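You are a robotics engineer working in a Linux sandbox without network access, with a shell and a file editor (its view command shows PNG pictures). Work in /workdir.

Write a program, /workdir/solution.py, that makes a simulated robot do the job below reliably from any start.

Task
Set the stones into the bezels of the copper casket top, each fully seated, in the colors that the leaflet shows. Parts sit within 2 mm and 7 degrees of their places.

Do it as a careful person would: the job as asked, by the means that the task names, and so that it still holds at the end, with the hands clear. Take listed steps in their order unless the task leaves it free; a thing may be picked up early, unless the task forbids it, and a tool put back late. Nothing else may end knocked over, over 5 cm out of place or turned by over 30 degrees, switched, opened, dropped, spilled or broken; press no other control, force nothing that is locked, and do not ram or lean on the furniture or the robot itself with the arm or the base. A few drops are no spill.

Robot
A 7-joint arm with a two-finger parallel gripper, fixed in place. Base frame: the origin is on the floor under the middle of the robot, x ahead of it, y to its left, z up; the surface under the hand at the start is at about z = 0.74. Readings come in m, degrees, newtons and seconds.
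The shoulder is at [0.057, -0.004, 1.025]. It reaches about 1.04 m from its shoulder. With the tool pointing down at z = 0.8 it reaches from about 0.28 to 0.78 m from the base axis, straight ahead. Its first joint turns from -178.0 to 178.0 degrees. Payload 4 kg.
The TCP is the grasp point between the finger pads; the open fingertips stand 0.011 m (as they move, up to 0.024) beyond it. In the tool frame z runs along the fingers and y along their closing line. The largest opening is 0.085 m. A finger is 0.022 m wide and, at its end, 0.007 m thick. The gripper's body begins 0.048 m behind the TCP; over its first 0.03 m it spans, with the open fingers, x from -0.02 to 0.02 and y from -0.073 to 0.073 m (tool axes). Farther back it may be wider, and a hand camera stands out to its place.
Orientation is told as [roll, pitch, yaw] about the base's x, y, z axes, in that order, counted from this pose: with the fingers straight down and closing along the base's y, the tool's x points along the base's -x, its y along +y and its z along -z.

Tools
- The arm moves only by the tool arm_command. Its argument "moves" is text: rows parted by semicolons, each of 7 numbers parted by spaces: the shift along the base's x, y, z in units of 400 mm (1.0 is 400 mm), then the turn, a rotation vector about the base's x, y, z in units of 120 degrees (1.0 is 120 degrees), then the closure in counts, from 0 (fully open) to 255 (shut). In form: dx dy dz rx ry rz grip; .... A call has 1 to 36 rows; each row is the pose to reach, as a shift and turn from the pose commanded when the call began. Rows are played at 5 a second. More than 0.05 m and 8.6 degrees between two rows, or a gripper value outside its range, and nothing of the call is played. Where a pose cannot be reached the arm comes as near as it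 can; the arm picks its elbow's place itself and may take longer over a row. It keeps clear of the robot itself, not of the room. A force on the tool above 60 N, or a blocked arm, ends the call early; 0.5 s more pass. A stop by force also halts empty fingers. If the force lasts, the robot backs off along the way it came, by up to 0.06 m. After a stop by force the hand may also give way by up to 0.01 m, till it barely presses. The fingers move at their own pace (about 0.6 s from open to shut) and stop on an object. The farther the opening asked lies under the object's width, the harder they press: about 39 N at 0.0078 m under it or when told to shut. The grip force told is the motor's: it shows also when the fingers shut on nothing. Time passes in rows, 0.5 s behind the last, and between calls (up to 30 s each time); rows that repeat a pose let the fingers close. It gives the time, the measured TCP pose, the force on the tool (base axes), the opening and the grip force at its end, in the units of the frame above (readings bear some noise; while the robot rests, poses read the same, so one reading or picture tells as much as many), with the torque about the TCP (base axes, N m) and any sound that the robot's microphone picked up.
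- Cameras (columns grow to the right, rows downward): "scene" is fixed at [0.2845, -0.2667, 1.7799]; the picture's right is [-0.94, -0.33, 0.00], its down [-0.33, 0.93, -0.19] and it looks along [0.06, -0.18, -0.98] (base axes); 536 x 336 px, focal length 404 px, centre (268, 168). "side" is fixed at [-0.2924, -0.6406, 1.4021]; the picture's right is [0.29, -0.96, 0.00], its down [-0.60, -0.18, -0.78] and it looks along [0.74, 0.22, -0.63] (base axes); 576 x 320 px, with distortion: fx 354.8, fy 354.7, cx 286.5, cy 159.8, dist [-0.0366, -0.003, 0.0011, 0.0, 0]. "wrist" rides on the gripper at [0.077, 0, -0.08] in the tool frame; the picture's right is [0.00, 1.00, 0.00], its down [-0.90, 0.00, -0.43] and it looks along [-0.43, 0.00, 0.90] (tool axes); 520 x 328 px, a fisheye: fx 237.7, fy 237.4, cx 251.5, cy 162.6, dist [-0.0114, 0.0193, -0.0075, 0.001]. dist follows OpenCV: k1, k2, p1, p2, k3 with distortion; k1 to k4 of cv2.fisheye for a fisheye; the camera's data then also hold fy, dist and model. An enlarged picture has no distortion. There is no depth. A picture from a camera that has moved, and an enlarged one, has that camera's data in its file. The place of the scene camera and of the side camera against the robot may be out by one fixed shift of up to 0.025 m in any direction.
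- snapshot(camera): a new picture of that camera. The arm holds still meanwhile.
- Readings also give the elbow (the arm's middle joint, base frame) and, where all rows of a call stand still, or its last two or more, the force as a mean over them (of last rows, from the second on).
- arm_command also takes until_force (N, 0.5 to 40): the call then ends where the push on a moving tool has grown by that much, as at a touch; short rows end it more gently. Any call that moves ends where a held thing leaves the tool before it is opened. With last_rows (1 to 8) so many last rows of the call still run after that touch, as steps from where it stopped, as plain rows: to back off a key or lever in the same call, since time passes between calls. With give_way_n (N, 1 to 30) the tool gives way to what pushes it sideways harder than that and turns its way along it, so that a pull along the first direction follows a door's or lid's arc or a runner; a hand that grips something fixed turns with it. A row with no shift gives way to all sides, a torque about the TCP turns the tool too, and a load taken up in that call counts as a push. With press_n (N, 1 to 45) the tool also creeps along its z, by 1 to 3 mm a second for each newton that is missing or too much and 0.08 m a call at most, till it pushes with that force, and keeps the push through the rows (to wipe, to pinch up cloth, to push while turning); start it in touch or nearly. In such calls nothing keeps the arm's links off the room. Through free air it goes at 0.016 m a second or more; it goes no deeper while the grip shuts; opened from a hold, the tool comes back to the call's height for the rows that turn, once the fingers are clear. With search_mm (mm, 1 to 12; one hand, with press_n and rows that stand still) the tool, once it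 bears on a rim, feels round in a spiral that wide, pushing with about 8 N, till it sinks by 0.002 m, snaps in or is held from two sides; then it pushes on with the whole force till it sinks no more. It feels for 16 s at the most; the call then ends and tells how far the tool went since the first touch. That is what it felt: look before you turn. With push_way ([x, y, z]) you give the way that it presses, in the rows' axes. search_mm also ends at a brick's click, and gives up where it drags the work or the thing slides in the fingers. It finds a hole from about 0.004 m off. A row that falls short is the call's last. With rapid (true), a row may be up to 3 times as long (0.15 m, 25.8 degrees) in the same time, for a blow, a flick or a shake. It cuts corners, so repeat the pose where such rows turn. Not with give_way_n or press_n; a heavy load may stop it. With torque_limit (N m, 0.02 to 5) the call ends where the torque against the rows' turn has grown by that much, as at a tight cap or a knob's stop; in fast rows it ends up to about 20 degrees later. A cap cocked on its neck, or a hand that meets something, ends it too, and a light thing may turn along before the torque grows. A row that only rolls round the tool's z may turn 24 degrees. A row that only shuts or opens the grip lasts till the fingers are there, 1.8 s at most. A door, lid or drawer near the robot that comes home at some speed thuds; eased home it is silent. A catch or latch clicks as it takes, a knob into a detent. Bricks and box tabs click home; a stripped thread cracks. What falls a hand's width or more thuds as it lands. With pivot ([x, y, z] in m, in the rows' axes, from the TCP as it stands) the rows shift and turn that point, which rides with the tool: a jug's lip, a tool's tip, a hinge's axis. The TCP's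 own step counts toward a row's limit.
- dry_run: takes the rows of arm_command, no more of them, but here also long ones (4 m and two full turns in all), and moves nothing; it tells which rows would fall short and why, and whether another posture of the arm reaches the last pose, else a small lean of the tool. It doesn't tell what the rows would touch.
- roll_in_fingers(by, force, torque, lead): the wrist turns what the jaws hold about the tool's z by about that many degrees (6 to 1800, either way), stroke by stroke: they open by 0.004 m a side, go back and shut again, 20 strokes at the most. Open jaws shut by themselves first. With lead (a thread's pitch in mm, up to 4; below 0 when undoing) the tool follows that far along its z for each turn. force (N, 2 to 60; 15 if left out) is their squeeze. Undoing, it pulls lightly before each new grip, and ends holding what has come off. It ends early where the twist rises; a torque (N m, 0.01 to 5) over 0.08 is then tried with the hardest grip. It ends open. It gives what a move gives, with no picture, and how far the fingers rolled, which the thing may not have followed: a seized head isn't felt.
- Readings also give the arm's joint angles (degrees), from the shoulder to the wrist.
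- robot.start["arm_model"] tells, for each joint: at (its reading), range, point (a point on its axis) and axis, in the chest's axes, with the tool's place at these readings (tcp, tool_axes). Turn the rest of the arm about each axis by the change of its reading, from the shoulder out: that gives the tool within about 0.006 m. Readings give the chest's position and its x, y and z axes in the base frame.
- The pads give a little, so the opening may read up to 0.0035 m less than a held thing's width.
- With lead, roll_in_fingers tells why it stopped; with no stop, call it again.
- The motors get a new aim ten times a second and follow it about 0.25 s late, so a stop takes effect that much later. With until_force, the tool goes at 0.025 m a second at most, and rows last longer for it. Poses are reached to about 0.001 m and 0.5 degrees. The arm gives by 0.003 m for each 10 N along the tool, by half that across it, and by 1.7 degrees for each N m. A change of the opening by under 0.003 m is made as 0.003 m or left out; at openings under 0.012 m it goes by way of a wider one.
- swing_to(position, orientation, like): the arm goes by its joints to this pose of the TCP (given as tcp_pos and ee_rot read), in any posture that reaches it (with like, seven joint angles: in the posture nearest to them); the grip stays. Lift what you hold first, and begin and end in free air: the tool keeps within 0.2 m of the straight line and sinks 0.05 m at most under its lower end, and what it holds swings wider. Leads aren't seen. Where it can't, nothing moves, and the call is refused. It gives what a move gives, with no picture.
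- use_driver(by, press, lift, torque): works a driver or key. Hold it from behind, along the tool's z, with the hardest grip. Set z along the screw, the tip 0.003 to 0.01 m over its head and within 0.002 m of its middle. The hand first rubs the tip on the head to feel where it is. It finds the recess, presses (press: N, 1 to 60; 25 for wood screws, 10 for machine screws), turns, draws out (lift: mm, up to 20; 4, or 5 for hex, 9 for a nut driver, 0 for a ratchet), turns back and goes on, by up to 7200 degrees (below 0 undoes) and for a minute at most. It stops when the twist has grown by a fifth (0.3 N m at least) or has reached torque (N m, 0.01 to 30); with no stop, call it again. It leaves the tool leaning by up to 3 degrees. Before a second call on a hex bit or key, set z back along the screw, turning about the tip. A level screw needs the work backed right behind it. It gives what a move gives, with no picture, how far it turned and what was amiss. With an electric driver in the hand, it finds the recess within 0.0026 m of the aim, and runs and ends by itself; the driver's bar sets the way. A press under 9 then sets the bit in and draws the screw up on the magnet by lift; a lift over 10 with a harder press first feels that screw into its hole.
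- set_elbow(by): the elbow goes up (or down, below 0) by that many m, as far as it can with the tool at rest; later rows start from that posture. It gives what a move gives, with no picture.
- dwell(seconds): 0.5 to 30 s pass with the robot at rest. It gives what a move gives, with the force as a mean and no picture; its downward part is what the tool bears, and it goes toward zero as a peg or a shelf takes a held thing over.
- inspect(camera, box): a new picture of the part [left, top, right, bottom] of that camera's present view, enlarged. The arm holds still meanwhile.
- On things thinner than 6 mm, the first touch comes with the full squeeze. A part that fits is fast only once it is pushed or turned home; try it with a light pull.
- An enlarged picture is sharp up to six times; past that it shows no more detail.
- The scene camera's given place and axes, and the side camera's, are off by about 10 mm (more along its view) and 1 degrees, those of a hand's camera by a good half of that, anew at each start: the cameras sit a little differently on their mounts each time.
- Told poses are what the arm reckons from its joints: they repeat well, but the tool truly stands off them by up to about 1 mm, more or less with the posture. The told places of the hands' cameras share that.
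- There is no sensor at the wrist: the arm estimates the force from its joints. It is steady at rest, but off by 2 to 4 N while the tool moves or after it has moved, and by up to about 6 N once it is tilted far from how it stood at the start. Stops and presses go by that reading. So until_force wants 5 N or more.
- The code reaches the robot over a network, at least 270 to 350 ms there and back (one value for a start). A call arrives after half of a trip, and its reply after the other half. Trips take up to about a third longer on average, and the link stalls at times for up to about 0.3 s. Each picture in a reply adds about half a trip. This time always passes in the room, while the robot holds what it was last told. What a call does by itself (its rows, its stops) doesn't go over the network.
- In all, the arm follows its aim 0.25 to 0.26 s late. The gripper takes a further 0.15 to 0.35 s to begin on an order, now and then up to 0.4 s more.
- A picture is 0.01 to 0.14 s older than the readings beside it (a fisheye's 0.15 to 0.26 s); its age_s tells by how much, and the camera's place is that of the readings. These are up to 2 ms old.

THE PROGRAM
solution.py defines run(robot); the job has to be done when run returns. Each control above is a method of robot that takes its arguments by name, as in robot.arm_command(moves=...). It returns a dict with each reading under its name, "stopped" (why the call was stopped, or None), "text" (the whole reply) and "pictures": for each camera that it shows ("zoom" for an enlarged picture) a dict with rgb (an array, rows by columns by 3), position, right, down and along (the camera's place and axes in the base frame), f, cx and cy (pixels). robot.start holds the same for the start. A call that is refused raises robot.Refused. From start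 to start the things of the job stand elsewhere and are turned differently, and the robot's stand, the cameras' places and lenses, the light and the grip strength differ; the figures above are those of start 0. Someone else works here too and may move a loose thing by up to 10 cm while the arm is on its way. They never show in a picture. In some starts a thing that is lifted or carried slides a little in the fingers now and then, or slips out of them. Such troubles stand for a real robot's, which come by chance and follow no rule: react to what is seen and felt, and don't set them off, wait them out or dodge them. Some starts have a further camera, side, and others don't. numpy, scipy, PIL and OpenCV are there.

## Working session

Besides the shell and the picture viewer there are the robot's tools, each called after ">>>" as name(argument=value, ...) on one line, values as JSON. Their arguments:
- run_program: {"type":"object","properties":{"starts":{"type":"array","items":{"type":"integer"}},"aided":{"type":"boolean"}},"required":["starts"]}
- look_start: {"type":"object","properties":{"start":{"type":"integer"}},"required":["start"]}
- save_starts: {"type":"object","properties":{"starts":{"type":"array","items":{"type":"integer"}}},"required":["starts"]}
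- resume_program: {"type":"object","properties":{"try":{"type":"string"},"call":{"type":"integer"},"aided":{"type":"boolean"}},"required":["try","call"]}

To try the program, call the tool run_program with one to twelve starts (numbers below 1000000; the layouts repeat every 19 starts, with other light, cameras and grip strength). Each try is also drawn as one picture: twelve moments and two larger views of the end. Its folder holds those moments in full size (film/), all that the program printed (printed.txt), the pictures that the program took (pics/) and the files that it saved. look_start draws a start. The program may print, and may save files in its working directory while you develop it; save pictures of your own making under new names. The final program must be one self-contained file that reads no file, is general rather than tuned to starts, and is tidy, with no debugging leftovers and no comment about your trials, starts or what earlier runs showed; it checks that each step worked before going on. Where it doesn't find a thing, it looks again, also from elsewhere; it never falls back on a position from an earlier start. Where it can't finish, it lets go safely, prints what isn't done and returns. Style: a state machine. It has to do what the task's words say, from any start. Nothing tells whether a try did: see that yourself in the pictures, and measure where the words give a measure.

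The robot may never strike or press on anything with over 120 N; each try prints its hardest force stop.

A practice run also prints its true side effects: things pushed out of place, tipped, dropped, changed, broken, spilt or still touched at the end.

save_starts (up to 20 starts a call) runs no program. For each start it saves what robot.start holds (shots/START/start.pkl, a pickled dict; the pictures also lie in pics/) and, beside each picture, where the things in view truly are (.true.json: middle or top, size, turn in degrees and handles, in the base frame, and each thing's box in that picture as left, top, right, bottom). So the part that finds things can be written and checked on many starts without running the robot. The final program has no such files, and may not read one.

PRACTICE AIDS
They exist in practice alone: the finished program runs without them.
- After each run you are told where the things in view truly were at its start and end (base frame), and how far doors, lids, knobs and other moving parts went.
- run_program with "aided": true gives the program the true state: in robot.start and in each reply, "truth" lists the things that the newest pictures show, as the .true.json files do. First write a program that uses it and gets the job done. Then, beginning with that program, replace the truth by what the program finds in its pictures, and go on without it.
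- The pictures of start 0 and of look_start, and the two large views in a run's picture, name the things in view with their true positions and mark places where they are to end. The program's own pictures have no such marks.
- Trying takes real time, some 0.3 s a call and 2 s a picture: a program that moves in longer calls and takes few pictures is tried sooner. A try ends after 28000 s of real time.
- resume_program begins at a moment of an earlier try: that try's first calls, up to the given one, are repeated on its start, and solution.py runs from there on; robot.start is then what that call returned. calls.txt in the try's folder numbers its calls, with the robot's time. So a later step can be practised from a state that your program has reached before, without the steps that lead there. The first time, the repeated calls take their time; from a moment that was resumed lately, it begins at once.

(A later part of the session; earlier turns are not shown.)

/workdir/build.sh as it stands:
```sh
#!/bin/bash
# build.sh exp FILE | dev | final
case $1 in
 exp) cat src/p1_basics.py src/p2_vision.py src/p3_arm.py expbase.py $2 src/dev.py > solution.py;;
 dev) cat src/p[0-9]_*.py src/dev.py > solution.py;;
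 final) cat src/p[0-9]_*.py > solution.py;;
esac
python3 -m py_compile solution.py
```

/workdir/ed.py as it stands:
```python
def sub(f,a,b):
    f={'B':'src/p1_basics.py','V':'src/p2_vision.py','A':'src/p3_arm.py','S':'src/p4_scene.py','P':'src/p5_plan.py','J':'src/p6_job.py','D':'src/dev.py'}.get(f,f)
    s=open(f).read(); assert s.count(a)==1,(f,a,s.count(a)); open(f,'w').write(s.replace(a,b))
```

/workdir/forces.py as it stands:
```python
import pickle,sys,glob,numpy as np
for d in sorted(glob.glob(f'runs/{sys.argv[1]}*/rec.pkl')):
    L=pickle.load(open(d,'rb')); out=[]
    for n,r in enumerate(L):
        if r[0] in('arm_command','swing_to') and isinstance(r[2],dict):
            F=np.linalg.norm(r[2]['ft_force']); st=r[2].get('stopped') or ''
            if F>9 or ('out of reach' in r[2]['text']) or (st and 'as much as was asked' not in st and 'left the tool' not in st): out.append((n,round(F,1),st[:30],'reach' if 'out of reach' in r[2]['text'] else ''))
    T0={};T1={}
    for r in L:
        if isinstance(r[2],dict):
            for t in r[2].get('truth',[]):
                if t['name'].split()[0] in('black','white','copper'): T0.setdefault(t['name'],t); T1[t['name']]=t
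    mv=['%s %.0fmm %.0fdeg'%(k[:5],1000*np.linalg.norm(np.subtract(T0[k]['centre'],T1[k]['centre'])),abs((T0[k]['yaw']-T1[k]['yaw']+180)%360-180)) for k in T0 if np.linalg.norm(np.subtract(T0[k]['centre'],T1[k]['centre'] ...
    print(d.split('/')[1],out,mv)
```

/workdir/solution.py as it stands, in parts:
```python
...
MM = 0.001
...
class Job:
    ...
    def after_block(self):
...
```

>>> run_program(starts=[69,88,107,89,90,94,100,104], aided=true)

```text
start 69: the program ran to its end; ended at 850 s after 478 calls; force stops 0; side effects: none; picture: runs/020_start69/film.png
truly, at the start (base frame, m): copper casket top middle [0.354, -0.493, 0.753], turned -130.0 degrees; yellow round cabochon middle [0.535, -0.319, 0.757], turned 48.0 degrees; purple teardrop cabochon middle [0.663, -0.359, 0.757], turned -49.0 degrees; purple teardrop cabochon middle [0.271, -0.778, 0.757], turned -138.0 degrees; purple teardrop cabochon middle [0.413, -0.286, 0.748], turned 52.0 degrees; purple teardrop cabochon middle [0.173, -0.81, 0.757], turned -155.0 degrees; purple teardrop cabochon middle [0.09, -0.477, 0.748], turned 84.0 degrees; green leaf cabochon middle [0.102, -0.699, 0.757], turned -176.0 degrees; green leaf cabochon middle [0.473, -0.143, 0.748], turned -2.0 degrees; green leaf cabochon middle [0.552, -0.445, 0.757], turned 15.0 degrees; green leaf cabochon middle [0.208, -0.711, 0.757], turned 104.0 degrees; red square cabochon middle [0.724, -0.287, 0.749], turned -43.0 degrees; blue square cabochon middle [0.358, -0.232, 0.748], turned 44.0 degrees; red square cabochon middle [0.156, -0.728, 0.757], turned 68.0 degrees; blue square cabochon middle [0.664, -0.24, 0.749], turned 14.0 degrees; black square cabochon middle [0.213, -0.629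, 0.757], turned -23.0 degrees
truly, at the end (base frame, m): copper casket top middle [0.354, -0.493, 0.753], turned -130.0 degrees; yellow round cabochon middle [0.355, -0.494, 0.769], turned 36.0 degrees; purple teardrop cabochon middle [0.389, -0.523, 0.769], turned -40.0 degrees; purple teardrop cabochon middle [0.338, -0.535, 0.769], turned -112.0 degrees; purple teardrop cabochon middle [0.393, -0.472, 0.769], turned 31.0 degrees; purple teardrop cabochon middle [0.312, -0.491, 0.769], turned 176.0 degrees; purple teardrop cabochon middle [0.345, -0.452, 0.769], turned 103.0 degrees; green leaf cabochon middle [0.277, -0.55, 0.769], turned 25.0 degrees; green leaf cabochon middle [0.434, -0.439, 0.769], turned 25.0 degrees; green leaf cabochon middle [0.313, -0.581, 0.769], turned -105.0 degrees; green leaf cabochon middle [0.397, -0.408, 0.769], turned 76.0 degrees; red square cabochon middle [0.368, -0.377, 0.769], turned -130.0 degrees; blue square cabochon middle [0.469, -0.463, 0.769], turned 50.0 degrees; red square cabochon middle [0.242, -0.526, 0.769], turned 139.0 degrees; blue square cabochon middle [0.342, -0.612, 0.769], turned -130.0 degrees; black square cabochon middle [0.213, -0.629, 0.757], turned -23.0 degrees

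start 88: the program ran to its end; ended at 788 s after 445 calls; force stops 0; side effects: none; picture: runs/020_start88/film.png
truly, at the start (base frame, m): copper casket top middle [0.354, -0.493, 0.753], turned -130.0 degrees; yellow round cabochon middle [0.535, -0.319, 0.757], turned 48.0 degrees; purple teardrop cabochon middle [0.663, -0.359, 0.757], turned -49.0 degrees; purple teardrop cabochon middle [0.271, -0.778, 0.757], turned -138.0 degrees; purple teardrop cabochon middle [0.413, -0.286, 0.748], turned 52.0 degrees; purple teardrop cabochon middle [0.173, -0.81, 0.757], turned -155.0 degrees; purple teardrop cabochon middle [0.09, -0.477, 0.748], turned 84.0 degrees; green leaf cabochon middle [0.102, -0.699, 0.757], turned -176.0 degrees; green leaf cabochon middle [0.473, -0.143, 0.748], turned -2.0 degrees; green leaf cabochon middle [0.552, -0.445, 0.757], turned 15.0 degrees; green leaf cabochon middle [0.208, -0.711, 0.757], turned 104.0 degrees; red square cabochon middle [0.724, -0.287, 0.749], turned -43.0 degrees; blue square cabochon middle [0.358, -0.232, 0.748], turned 44.0 degrees; red square cabochon middle [0.156, -0.728, 0.757], turned 68.0 degrees; blue square cabochon middle [0.664, -0.24, 0.749], turned 14.0 degrees; cabochon board middle [0.599, -0.344, 0.744], turned -135.0 degrees
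truly, at the end (base frame, m): copper casket top middle [0.354, -0.493, 0.753], turned -130.0 degrees; yellow round cabochon middle [0.355, -0.494, 0.769], turned -82.0 degrees; purple teardrop cabochon middle [0.393, -0.471, 0.769], turned 32.0 degrees; purple teardrop cabochon middle [0.345, -0.451, 0.769], turned 104.0 degrees; purple teardrop cabochon middle [0.389, -0.523, 0.769], turned -40.0 degrees; purple teardrop cabochon middle [0.339, -0.535, 0.769], turned -112.0 degrees; purple teardrop cabochon middle [0.312, -0.491, 0.769], turned 175.0 degrees; green leaf cabochon middle [0.277, -0.549, 0.769], turned 25.0 degrees; green leaf cabochon middle [0.434, -0.439, 0.769], turned 25.0 degrees; green leaf cabochon middle [0.313, -0.58, 0.769], turned -105.0 degrees; green leaf cabochon middle [0.397, -0.408, 0.769], turned 75.0 degrees; red square cabochon middle [0.369, -0.377, 0.769], turned 139.0 degrees; blue square cabochon middle [0.469, -0.462, 0.769], turned 50.0 degrees; red square cabochon middle [0.242, -0.526, 0.769], turned 140.0 degrees; blue square cabochon middle [0.342, -0.612, 0.769], turned -131.0 degrees; black square cabochon middle [0.213, -0.629, 0.757], turned -23.0 degrees

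start 107: the program ran to its end; ended at 826 s after 464 calls; force stops 0; side effects: none; picture: runs/020_start107/film.png
truly, at the start (base frame, m): copper casket top middle [0.354, -0.493, 0.753], turned -130.0 degrees; yellow round cabochon middle [0.535, -0.319, 0.757], turned 48.0 degrees; purple teardrop cabochon middle [0.663, -0.359, 0.757], turned -49.0 degrees; purple teardrop cabochon middle [0.271, -0.778, 0.757], turned -138.0 degrees; purple teardrop cabochon middle [0.413, -0.286, 0.748], turned 52.0 degrees; purple teardrop cabochon middle [0.173, -0.81, 0.757], turned -155.0 degrees; purple teardrop cabochon middle [0.09, -0.477, 0.748], turned 84.0 degrees; green leaf cabochon middle [0.102, -0.699, 0.757], turned -176.0 degrees; green leaf cabochon middle [0.473, -0.143, 0.748], turned -2.0 degrees; green leaf cabochon middle [0.552, -0.445, 0.757], turned 15.0 degrees; green leaf cabochon middle [0.208, -0.711, 0.757], turned 104.0 degrees; red square cabochon middle [0.724, -0.287, 0.749], turned -43.0 degrees; blue square cabochon middle [0.358, -0.232, 0.748], turned 44.0 degrees; red square cabochon middle [0.156, -0.728, 0.757], turned 68.0 degrees; blue square cabochon middle [0.664, -0.24, 0.749], turned 14.0 degrees; black square cabochon middle [0.213, -0.629, 0.757], turned -23.0 degrees
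truly, at the end (base frame, m): copper casket top middle [0.354, -0.493, 0.753], turned -130.0 degrees; yellow round cabochon middle [0.355, -0.494, 0.769], turned 69.0 degrees; purple teardrop cabochon middle [0.393, -0.471, 0.769], turned 32.0 degrees; purple teardrop cabochon middle [0.345, -0.452, 0.769], turned 104.0 degrees; purple teardrop cabochon middle [0.389, -0.523, 0.769], turned -40.0 degrees; purple teardrop cabochon middle [0.339, -0.535, 0.769], turned -113.0 degrees; purple teardrop cabochon middle [0.312, -0.491, 0.769], turned 175.0 degrees; green leaf cabochon middle [0.277, -0.55, 0.769], turned 26.0 degrees; green leaf cabochon middle [0.434, -0.439, 0.769], turned 26.0 degrees; green leaf cabochon middle [0.313, -0.581, 0.769], turned -105.0 degrees; green leaf cabochon middle [0.397, -0.408, 0.769], turned 76.0 degrees; red square cabochon middle [0.242, -0.526, 0.769], turned -129.0 degrees; blue square cabochon middle [0.469, -0.463, 0.769], turned 139.0 degrees; red square cabochon middle [0.369, -0.377, 0.769], turned 140.0 degrees; blue square cabochon middle [0.342, -0.612, 0.769], turned -131.0 degrees; black square cabochon middle [0.213, -0.629, 0.757], turned -23.0 degrees

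start 89: the program ran to its end; ended at 781 s after 454 calls; force stops 0; side effects: none; picture: runs/020_start89/film.png
truly, at the start (base frame, m): copper casket top middle [0.425, -0.421, 0.753], turned -137.0 degrees; yellow round cabochon middle [0.555, -0.285, 0.757], turned 124.0 degrees; purple teardrop cabochon middle [0.744, -0.255, 0.757], turned -106.0 degrees; purple teardrop cabochon middle [0.235, -0.774, 0.749], turned 156.0 degrees; purple teardrop cabochon middle [0.498, -0.101, 0.748], turned -173.0 degrees; purple teardrop cabochon middle [0.287, -0.717, 0.757], turned -56.0 degrees; purple teardrop cabochon middle [0.13, -0.418, 0.748], turned 141.0 degrees; green leaf cabochon middle [0.102, -0.448, 0.748], turned 149.0 degrees; green leaf cabochon middle [0.416, -0.141, 0.748], turned 66.0 degrees; green leaf cabochon middle [0.692, -0.279, 0.757], turned 46.0 degrees; green leaf cabochon middle [0.315, -0.554, 0.757], turned -40.0 degrees; red square cabochon middle [0.663, -0.251, 0.757], turned -29.0 degrees; blue square cabochon middle [0.516, -0.044, 0.748], turned -146.0 degrees; red square cabochon middle [0.133, -0.68, 0.749], turned 29.0 degrees; blue square cabochon middle [0.602, -0.397, 0.748], turned 53.0 degrees; cabochon board middle [0.649, -0.249, 0.744], turned -135.0 degrees
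truly, at the end (base frame, m): copper casket top middle [0.425, -0.422, 0.753], turned -137.0 degrees; yellow round cabochon middle [0.426, -0.423, 0.769], turned 110.0 degrees; purple teardrop cabochon middle [0.405, -0.461, 0.769], turned -120.0 degrees; purple teardrop cabochon middle [0.466, -0.405, 0.769], turned 24.0 degrees; purple teardrop cabochon middle [0.383, -0.414, 0.769], turned 169.0 degrees; purple teardrop cabochon middle [0.456, -0.455, 0.769], turned -47.0 degrees; purple teardrop cabochon middle [0.421, -0.379, 0.769], turned 96.0 degrees; green leaf cabochon middle [0.478, -0.342, 0.769], turned 67.0 degrees; green leaf cabochon middle [0.341, -0.468, 0.769], turned -161.0 degrees; green leaf cabochon middle [0.373, -0.503, 0.769], turned -112.0 degrees; green leaf cabochon middle [0.511, -0.378, 0.769], turned 19.0 degrees; red square cabochon middle [0.454, -0.308, 0.769], turned -47.0 degrees; blue square cabochon middle [0.399, -0.538, 0.769], turned 132.0 degrees; red square cabochon middle [0.309, -0.44, 0.769], turned -138.0 degrees; blue square cabochon middle [0.543, -0.405, 0.769], turned -137.0 degrees; black square cabochon middle [0.252, -0.518, 0.757], turned -25.0 degrees

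start 90: the program ran to its end; ended at 722 s after 414 calls; force stops 0; side effects: none; picture: runs/020_start90/film.png
truly, at the start (base frame, m): copper casket top middle [0.442, -0.352, 0.753], turned -136.0 degrees; yellow round cabochon middle [0.655, -0.271, 0.757], turned 30.0 degrees; purple teardrop cabochon middle [0.691, -0.193, 0.757], turned 33.0 degrees; purple teardrop cabochon middle [0.313, -0.558, 0.757], turned -38.0 degrees; purple teardrop cabochon middle [0.495, -0.161, 0.748], turned -143.0 degrees; purple teardrop cabochon middle [0.296, -0.739, 0.755], turned 114.0 degrees; purple teardrop cabochon middle [0.167, -0.545, 0.755], turned -29.0 degrees; green leaf cabochon middle [0.237, -0.442, 0.748], turned 131.0 degrees; green leaf cabochon middle [0.484, -0.092, 0.748], turned -165.0 degrees; green leaf cabochon middle [0.727, -0.291, 0.757], turned 180.0 degrees; green leaf cabochon middle [0.327, -0.653, 0.757], turned -46.0 degrees; red square cabochon middle [0.771, -0.141, 0.749], turned -48.0 degrees; blue square cabochon middle [0.51, -0.027, 0.748], turned 125.0 degrees; red square cabochon middle [0.173, -0.648, 0.749], turned 41.0 degrees; blue square cabochon middle [0.75, -0.242, 0.757], turned 37.0 degrees; black square cabochon middle [0.284, -0.487, 0.757], turned -23.0 degrees
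truly, at the end (base frame, m): copper casket top middle [0.442, -0.352, 0.753], turned -136.0 degrees; yellow round cabochon middle [0.443, -0.353, 0.769], turned 29.0 degrees; purple teardrop cabochon middle [0.483, -0.333, 0.769], turned 26.0 degrees; purple teardrop cabochon middle [0.473, -0.384, 0.769], turned -45.0 degrees; purple teardrop cabochon middle [0.4, -0.345, 0.769], turned 171.0 degrees; purple teardrop cabochon middle [0.423, -0.391, 0.769], turned -118.0 degrees; purple teardrop cabochon middle [0.437, -0.309, 0.769], turned 98.0 degrees; green leaf cabochon middle [0.527, -0.305, 0.769], turned -160.0 degrees; green leaf cabochon middle [0.493, -0.271, 0.769], turned 70.0 degrees; green leaf cabochon middle [0.36, -0.4, 0.769], turned -160.0 degrees; green leaf cabochon middle [0.393, -0.435, 0.769], turned -110.0 degrees; red square cabochon middle [0.467, -0.237, 0.769], turned -136.0 degrees; blue square cabochon middle [0.419, -0.469, 0.769], turned 44.0 degrees; red square cabochon middle [0.327, -0.374, 0.769], turned -136.0 degrees; blue square cabochon middle [0.56, -0.332, 0.769], turned 44.0 degrees; black square cabochon middle [0.284, -0.487, 0.757], turned -23.0 degrees

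start 94: the program ran to its end; ended at 749 s after 432 calls; force stops 0; side effects: none; picture: runs/020_start94/film.png
truly, at the start (base frame, m): copper casket top middle [0.597, -0.076, 0.753], turned -93.0 degrees; yellow round cabochon middle [0.711, 0.11, 0.757], turned 98.0 degrees; purple teardrop cabochon middle [0.607, 0.271, 0.757], turned 85.0 degrees; purple teardrop cabochon middle [0.57, -0.383, 0.757], turned -57.0 degrees; purple teardrop cabochon middle [0.429, 0.23, 0.748], turned -150.0 degrees; purple teardrop cabochon middle [0.739, -0.402, 0.749], turned 66.0 degrees; purple teardrop cabochon middle [0.563, -0.498, 0.748], turned 19.0 degrees; green leaf cabochon middle [0.39, -0.288, 0.748], turned -45.0 degrees; green leaf cabochon middle [0.515, 0.17, 0.757], turned 101.0 degrees; green leaf cabochon middle [0.624, 0.214, 0.757], turned 8.0 degrees; green leaf cabochon middle [0.668, -0.351, 0.757], turned 39.0 degrees; red square cabochon middle [0.684, 0.164, 0.757], turned 99.0 degrees; blue square cabochon middle [0.471, 0.291, 0.748], turned 170.0 degrees; red square cabochon middle [0.605, -0.325, 0.757], turned -175.0 degrees; blue square cabochon middle [0.565, 0.219, 0.757], turned -69.0 degrees; cabochon board middle [0.617, 0.18, 0.744], turned -90.0 degrees
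truly, at the end (base frame, m): copper casket top middle [0.597, -0.076, 0.753], turned -93.0 degrees; yellow round cabochon middle [0.598, -0.076, 0.769], turned 122.0 degrees; purple teardrop cabochon middle [0.61, -0.119, 0.769], turned -76.0 degrees; purple teardrop cabochon middle [0.642, -0.078, 0.769], turned -4.0 degrees; purple teardrop cabochon middle [0.562, -0.101, 0.769], turned -147.0 degrees; purple teardrop cabochon middle [0.564, -0.048, 0.769], turned 142.0 degrees; purple teardrop cabochon middle [0.614, -0.035, 0.769], turned 70.0 degrees; green leaf cabochon middle [0.57, -0.168, 0.769], turned 63.0 degrees; green leaf cabochon middle [0.618, -0.17, 0.769], turned -67.0 degrees; green leaf cabochon middle [0.579, 0.018, 0.769], turned -67.0 degrees; green leaf cabochon middle [0.627, 0.016, 0.769], turned 63.0 degrees; red square cabochon middle [0.528, -0.171, 0.769], turned -3.0 degrees; blue square cabochon middle [0.66, -0.177, 0.769], turned 87.0 degrees; red square cabochon middle [0.537, 0.025, 0.769], turned 177.0 degrees; blue square cabochon middle [0.669, 0.019, 0.769], turned 178.0 degrees; black square cabochon middle [0.539, -0.29, 0.757], turned 22.0 degrees

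start 100: the program ran to its end; ended at 750 s after 418 calls; force stops 0; side effects: none; picture: runs/020_start100/film.png
truly, at the start (base frame, m): copper casket top middle [0.436, -0.422, 0.753], turned -135.0 degrees; yellow round cabochon middle [0.668, -0.24, 0.757], turned -22.0 degrees; purple teardrop cabochon middle [0.527, -0.281, 0.757], turned 16.0 degrees; purple teardrop cabochon middle [0.324, -0.665, 0.757], turned 168.0 degrees; purple teardrop cabochon middle [0.381, -0.114, 0.748], turned 15.0 degrees; purple teardrop cabochon middle [0.238, -0.655, 0.757], turned -177.0 degrees; purple teardrop cabochon middle [0.075, -0.55, 0.748], turned 37.0 degrees; green leaf cabochon middle [0.206, -0.565, 0.757], turned 156.0 degrees; green leaf cabochon middle [0.559, -0.152, 0.755], turned -80.0 degrees; green leaf cabochon middle [0.608, -0.214, 0.757], turned -92.0 degrees; green leaf cabochon middle [0.311, -0.5, 0.749], turned -57.0 degrees; red square cabochon middle [0.732, -0.209, 0.757], turned -19.0 degrees; blue square cabochon middle [0.473, -0.112, 0.748], turned 12.0 degrees; red square cabochon middle [0.155, -0.698, 0.749], turned 138.0 degrees; blue square cabochon middle [0.68, -0.312, 0.757], turned 106.0 degrees; cabochon board middle [0.634, -0.238, 0.744], turned -135.0 degrees
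truly, at the end (base frame, m): copper casket top middle [0.436, -0.422, 0.753], turned -135.0 degrees; yellow round cabochon middle [0.437, -0.423, 0.769], turned -4.0 degrees; purple teardrop cabochon middle [0.468, -0.454, 0.769], turned -44.0 degrees; purple teardrop cabochon middle [0.431, -0.38, 0.769], turned 99.0 degrees; purple teardrop cabochon middle [0.417, -0.463, 0.769], turned -118.0 degrees; purple teardrop cabochon middle [0.394, -0.416, 0.769], turned 172.0 degrees; purple teardrop cabochon middle [0.477, -0.403, 0.769], turned 26.0 degrees; green leaf cabochon middle [0.389, -0.506, 0.769], turned 70.0 degrees; green leaf cabochon middle [0.486, -0.34, 0.769], turned -109.0 degrees; green leaf cabochon middle [0.52, -0.374, 0.769], turned 21.0 degrees; green leaf cabochon middle [0.355, -0.472, 0.769], turned 21.0 degrees; red square cabochon middle [0.321, -0.446, 0.769], turned -45.0 degrees; blue square cabochon middle [0.553, -0.4, 0.769], turned -45.0 degrees; red square cabochon middle [0.46, -0.307, 0.769], turned 135.0 degrees; blue square cabochon middle [0.415, -0.539, 0.769], turned 135.0 degrees; black square cabochon middle [0.248, -0.523, 0.757], turned -23.0 degrees

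start 104: the program ran to its end; ended at 575 s after 345 calls; force stops 0; side effects: none; picture: runs/020_start104/film.png
truly, at the start (base frame, m): copper casket top middle [0.589, -0.083, 0.753], turned -89.0 degrees; yellow round cabochon middle [0.668, 0.284, 0.757], turned 179.0 degrees; purple teardrop cabochon middle [0.612, 0.265, 0.757], turned 134.0 degrees; purple teardrop cabochon middle [0.718, -0.339, 0.757], turned 141.0 degrees; purple teardrop cabochon middle [0.426, 0.111, 0.748], turned -140.0 degrees; purple teardrop cabochon middle [0.58, -0.267, 0.757], turned -95.0 degrees; purple teardrop cabochon middle [0.334, -0.454, 0.748], turned 101.0 degrees; green leaf cabochon middle [0.39, -0.34, 0.748], turned -162.0 degrees; green leaf cabochon middle [0.548, 0.082, 0.757], turned 28.0 degrees; green leaf cabochon middle [0.63, 0.193, 0.757], turned 132.0 degrees; green leaf cabochon middle [0.629, -0.266, 0.757], turned 152.0 degrees; red square cabochon middle [0.564, 0.131, 0.757], turned -167.0 degrees; blue square cabochon middle [0.532, 0.17, 0.757], turned 140.0 degrees; red square cabochon middle [0.656, -0.428, 0.757], turned -98.0 degrees; blue square cabochon middle [0.586, 0.224, 0.757], turned 0.0 degrees; black square cabochon middle [0.543, -0.276, 0.757], turned 18.0 degrees
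truly, at the end (base frame, m): copper casket top middle [0.589, -0.083, 0.753], turned -89.0 degrees; yellow round cabochon middle [0.591, -0.083, 0.769], turned 113.0 degrees; purple teardrop cabochon middle [0.605, -0.125, 0.769], turned -71.0 degrees; purple teardrop cabochon middle [0.554, -0.058, 0.769], turned 146.0 degrees; purple teardrop cabochon middle [0.556, -0.11, 0.769], turned -143.0 degrees; purple teardrop cabochon middle [0.635, -0.082, 0.769], turned 2.0 degrees; purple teardrop cabochon middle [0.603, -0.041, 0.769], turned 73.0 degrees; green leaf cabochon middle [0.569, -0.176, 0.769], turned -113.0 degrees; green leaf cabochon middle [0.616, -0.176, 0.769], turned -64.0 degrees; green leaf cabochon middle [0.613, 0.011, 0.769], turned -113.0 degrees; green leaf cabochon middle [0.565, 0.009, 0.769], turned 117.0 degrees; red square cabochon middle [0.526, -0.183, 0.769], turned -179.0 degrees; blue square cabochon middle [0.655, 0.016, 0.769], turned 91.0 degrees; red square cabochon middle [0.522, 0.013, 0.769], turned -89.0 degrees; blue square cabochon middle [0.659, -0.18, 0.769], turned -89.0 degrees; black square cabochon middle [0.543, -0.276, 0.757], turned 18.0 degrees
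```

```bash
cd /workdir; cp -r src src_020; python3 an.py 020 | grep -v "^[0-9]* [0-9]* \(plan>approach\|aim>insert\|approach>grasp\|release>choose filled True\|look>plan\|survey>\|after_slip\)\|^cpu\| STOP" | cut -c1-130; python3 forces.py 020 | sed 's/np.float64//g' | cut -c1-200
```

```text
== 020_start100
164 291 grasp>choose w 48.1 f 0 
240 420 choose>look green [ 239. -350. 749.] r0.39 setbacks 1 
240 423 look>survey 
405 730 insert>release err [-0.1 0.4 -1.1] F [0.8, 1.3, -0.5] 
410 745 inspect>None s n 22 max [0.69, 0.7, 1.25]
se max 0.74 adj max 3.36 left -1.1..0.0
== 020_start104
222 370 insert>put_down err [-0.2 -0.2 16.9] F [1.8, 0.5, -0.4] se1.70
267 447 insert>release err [0.7 0. 1.8] F [1.1, 0.5, -0.2] se0.29
273 458 press>choose z -0.6 11 
290 485 insert>release err [-0. -0.5 2. ] F [0.1, 0.4, -0.7] se0.22
296 497 press>choose z -0.6 12 
337 572 inspect>None s n 21 max [0.71, 0.81, 2.69]
se max 0.76 adj max 3.14 left -0.4..2.0
== 020_start107
329 586 insert>put_down err [ 0.6 -0. 17.1] F [-1.0, -0.9, -0.7] se2.19
358 639 insert>put_down err [-0.2 -0.2 17.4] F [-1.3, -1.3, -0.6] se1.73
392 702 press>choose z -0.8 13 
456 821 inspect>None s n 21 max [0.77, 0.88, 4.19]
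se max 1.12 adj max 3.05 left -0.6..0.0
== 020_start69
59 100 carry EXC Slipped()
71 124 look>survey 
103 175 look>survey 
470 846 inspect>None s n 21 max [0.76, 0.89, 3.57]
se max 0.86 adj max 3.71 left -0.4..0.3
== 020_start88
409 727 insert>put_down err [-0.5 -0.2 16. ] F [0.4, 1.2, -1.8] se0.86
437 784 inspect>None s n 21 max [0.74, 0.87, 3.79]
se max 0.95 adj max 2.86 left -0.8..0.5
== 020_start89
220 377 insert>put_down err [ 0.4 -0.6 16.6] F [-1.1, 1.3, -0.6] se5.39
442 777 inspect>None s n 31 max [1.14, 1.92, 2.62]
se max 0.79 adj max 3.66 left -0.6..0.3
== 020_start90
36 64 look>survey 
408 719 inspect>None s n 16 max [0.62, 0.69, 0.94]
se max 0.72 adj max 2.65 left -0.4..0.5
== 020_start94
104 171 put_down EXC Slipped()
229 391 look>survey 
364 634 press>choose z -0.3 11 
422 745 inspect>None s n 26 max [1.0, 1.17, 1.45]
se max 1.06 adj max 3.19 left -0.6..0.9
020_start100 [(63, (10.5), '', ''), (100, (9.4), '', ''), (118, (9.5), '', '')] []
020_start104 [(51, (10.7), '', '')] []
020_start107 [(169, (9.3), '', ''), (226, (9.2), '', ''), (246, (9.5), '', '')] []
020_start69 [(147, (10.1), '', '')] []
020_start88 [(46, (9.4), '', ''), (63, (9.5), '', ''), (154, (9.9), '', '')] []
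020_start89 [(46, (10.1), '', ''), (134, (10.2), '', ''), (202, (9.4), '', ''), (334, (9.5), '', ''), (374, (9.8), '', '')] ['black 2mm 0deg', 'white 3mm 0deg']
020_start90 [(287, (9.7), '', ''), (363, (9.7), '', '')] []
020_start94 [(289, (10.2), '', ''), (326, (10.1), '', ''), (380, (10.2), '', ''), (401, (10.3), '', '')] ['black 7mm 0deg', 'white 6mm 1deg']
```

```bash
cd /workdir; cat > e1.py <<'EOF'
from ed import sub
sub('J','''                except (Blocked, self.arm.robot.Refused):
                    state = self.after_block
''','''                except (Blocked, self.arm.robot.Refused, *FIT_ERRORS):
                    state = self.after_block
''')
sub('J','''MISPLACED_OUTLINE = 2.5 * MM
''','''MISPLACED_OUTLINE = 2.5 * MM
FIT_ERRORS = (ValueError, cv2.error)    # what a picture with too little in it makes a fit raise
''')
sub('J','''    A lost stone leads to after_slip, and a move that is cut short to after_block.''','''    A lost stone leads to after_slip; a move that is cut short, or a fit that fails, to after_block.''')
sub('J','''the arm is stopped again and again''','''the work is stopped again and again''')
EOF
python3 e1.py; rm e1.py; ./build.sh final; awk 'length>120' solution.py; grep -n -i "debug\|truth\|pickle\|open(\|trial\|start [0-9]" solution.py | cut -c1-110 | head -20; md5sum solution.py
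```

```text
418:    trials = Pose(yaw(angles), np.tile(seen, (360, 1))) @ Pose(np.eye(3), -anchors)
419:    pose = trials[np.minimum(misses(trials).min(-1), 0.012).sum(-1).argmin()]
483:            trial = moved(x)
484:            off = ((trial.local(view.hit(edges, trial.p[2])) - points[found]) * normals[found]).sum(1)
629:        trials = (turn(swing(UP, ups))[:, None] @ yaw(spins)).reshape(-1, 3, 3)
630:        gaps = (self.offsets - self.shape.support(self.normals @ trials)) / self.NOISE
635:            R = trials[cost.argmin()]
637:            cost[self.shape.mismatch(trials, R) < 28] = np.inf
1755:            trials = [scene.resting_fit(stone, self.shape, [seen, other]) for other in outlines[-2:]]
1758:                trials.append(scene.resting_fit(stone, self.shape, outlines[-3:]))
1759:            if trials:
1760:                best, lead = max(trials, key=lambda trial: min(trial[1], 1.0) - trial[0].cost / 2)
1a16e58907ba831db0a0cc9d732564c3  solution.py
```

```bash
cd /workdir; sed -i 's/\btrials\b/guesses/g; s/\btrial\b/guess/g' src/p[0-9]_*.py; ./build.sh final; awk 'length>120' solution.py; grep -n "guess" solution.py | cut -c1-125; md5sum solution.py; cp solution.py final_021.py
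```

```text
418:    guesses = Pose(yaw(angles), np.tile(seen, (360, 1))) @ Pose(np.eye(3), -anchors)
419:    pose = guesses[np.minimum(misses(guesses).min(-1), 0.012).sum(-1).argmin()]
483:            guess = moved(x)
484:            off = ((guess.local(view.hit(edges, guess.p[2])) - points[found]) * normals[found]).sum(1)
629:        guesses = (turn(swing(UP, ups))[:, None] @ yaw(spins)).reshape(-1, 3, 3)
630:        gaps = (self.offsets - self.shape.support(self.normals @ guesses)) / self.NOISE
635:            R = guesses[cost.argmin()]
637:            cost[self.shape.mismatch(guesses, R) < 28] = np.inf
1605:        guess = max(plates, key=lambda plate: area_of(plate[:, :2]), default=self.arm.pose.p[None]).mean(0)
1607:            place = self.overlook(self.arm.azimuth(guess) + offset, radius)
1755:            guesses = [scene.resting_fit(stone, self.shape, [seen, other]) for other in outlines[-2:]]
1758:                guesses.append(scene.resting_fit(stone, self.shape, outlines[-3:]))
1759:            if guesses:
1760:                best, lead = max(guesses, key=lambda guess: min(guess[1], 1.0) - guess[0].cost / 2)
6b6ad707e5a7f4892eb557420ccb0258  solution.py
```

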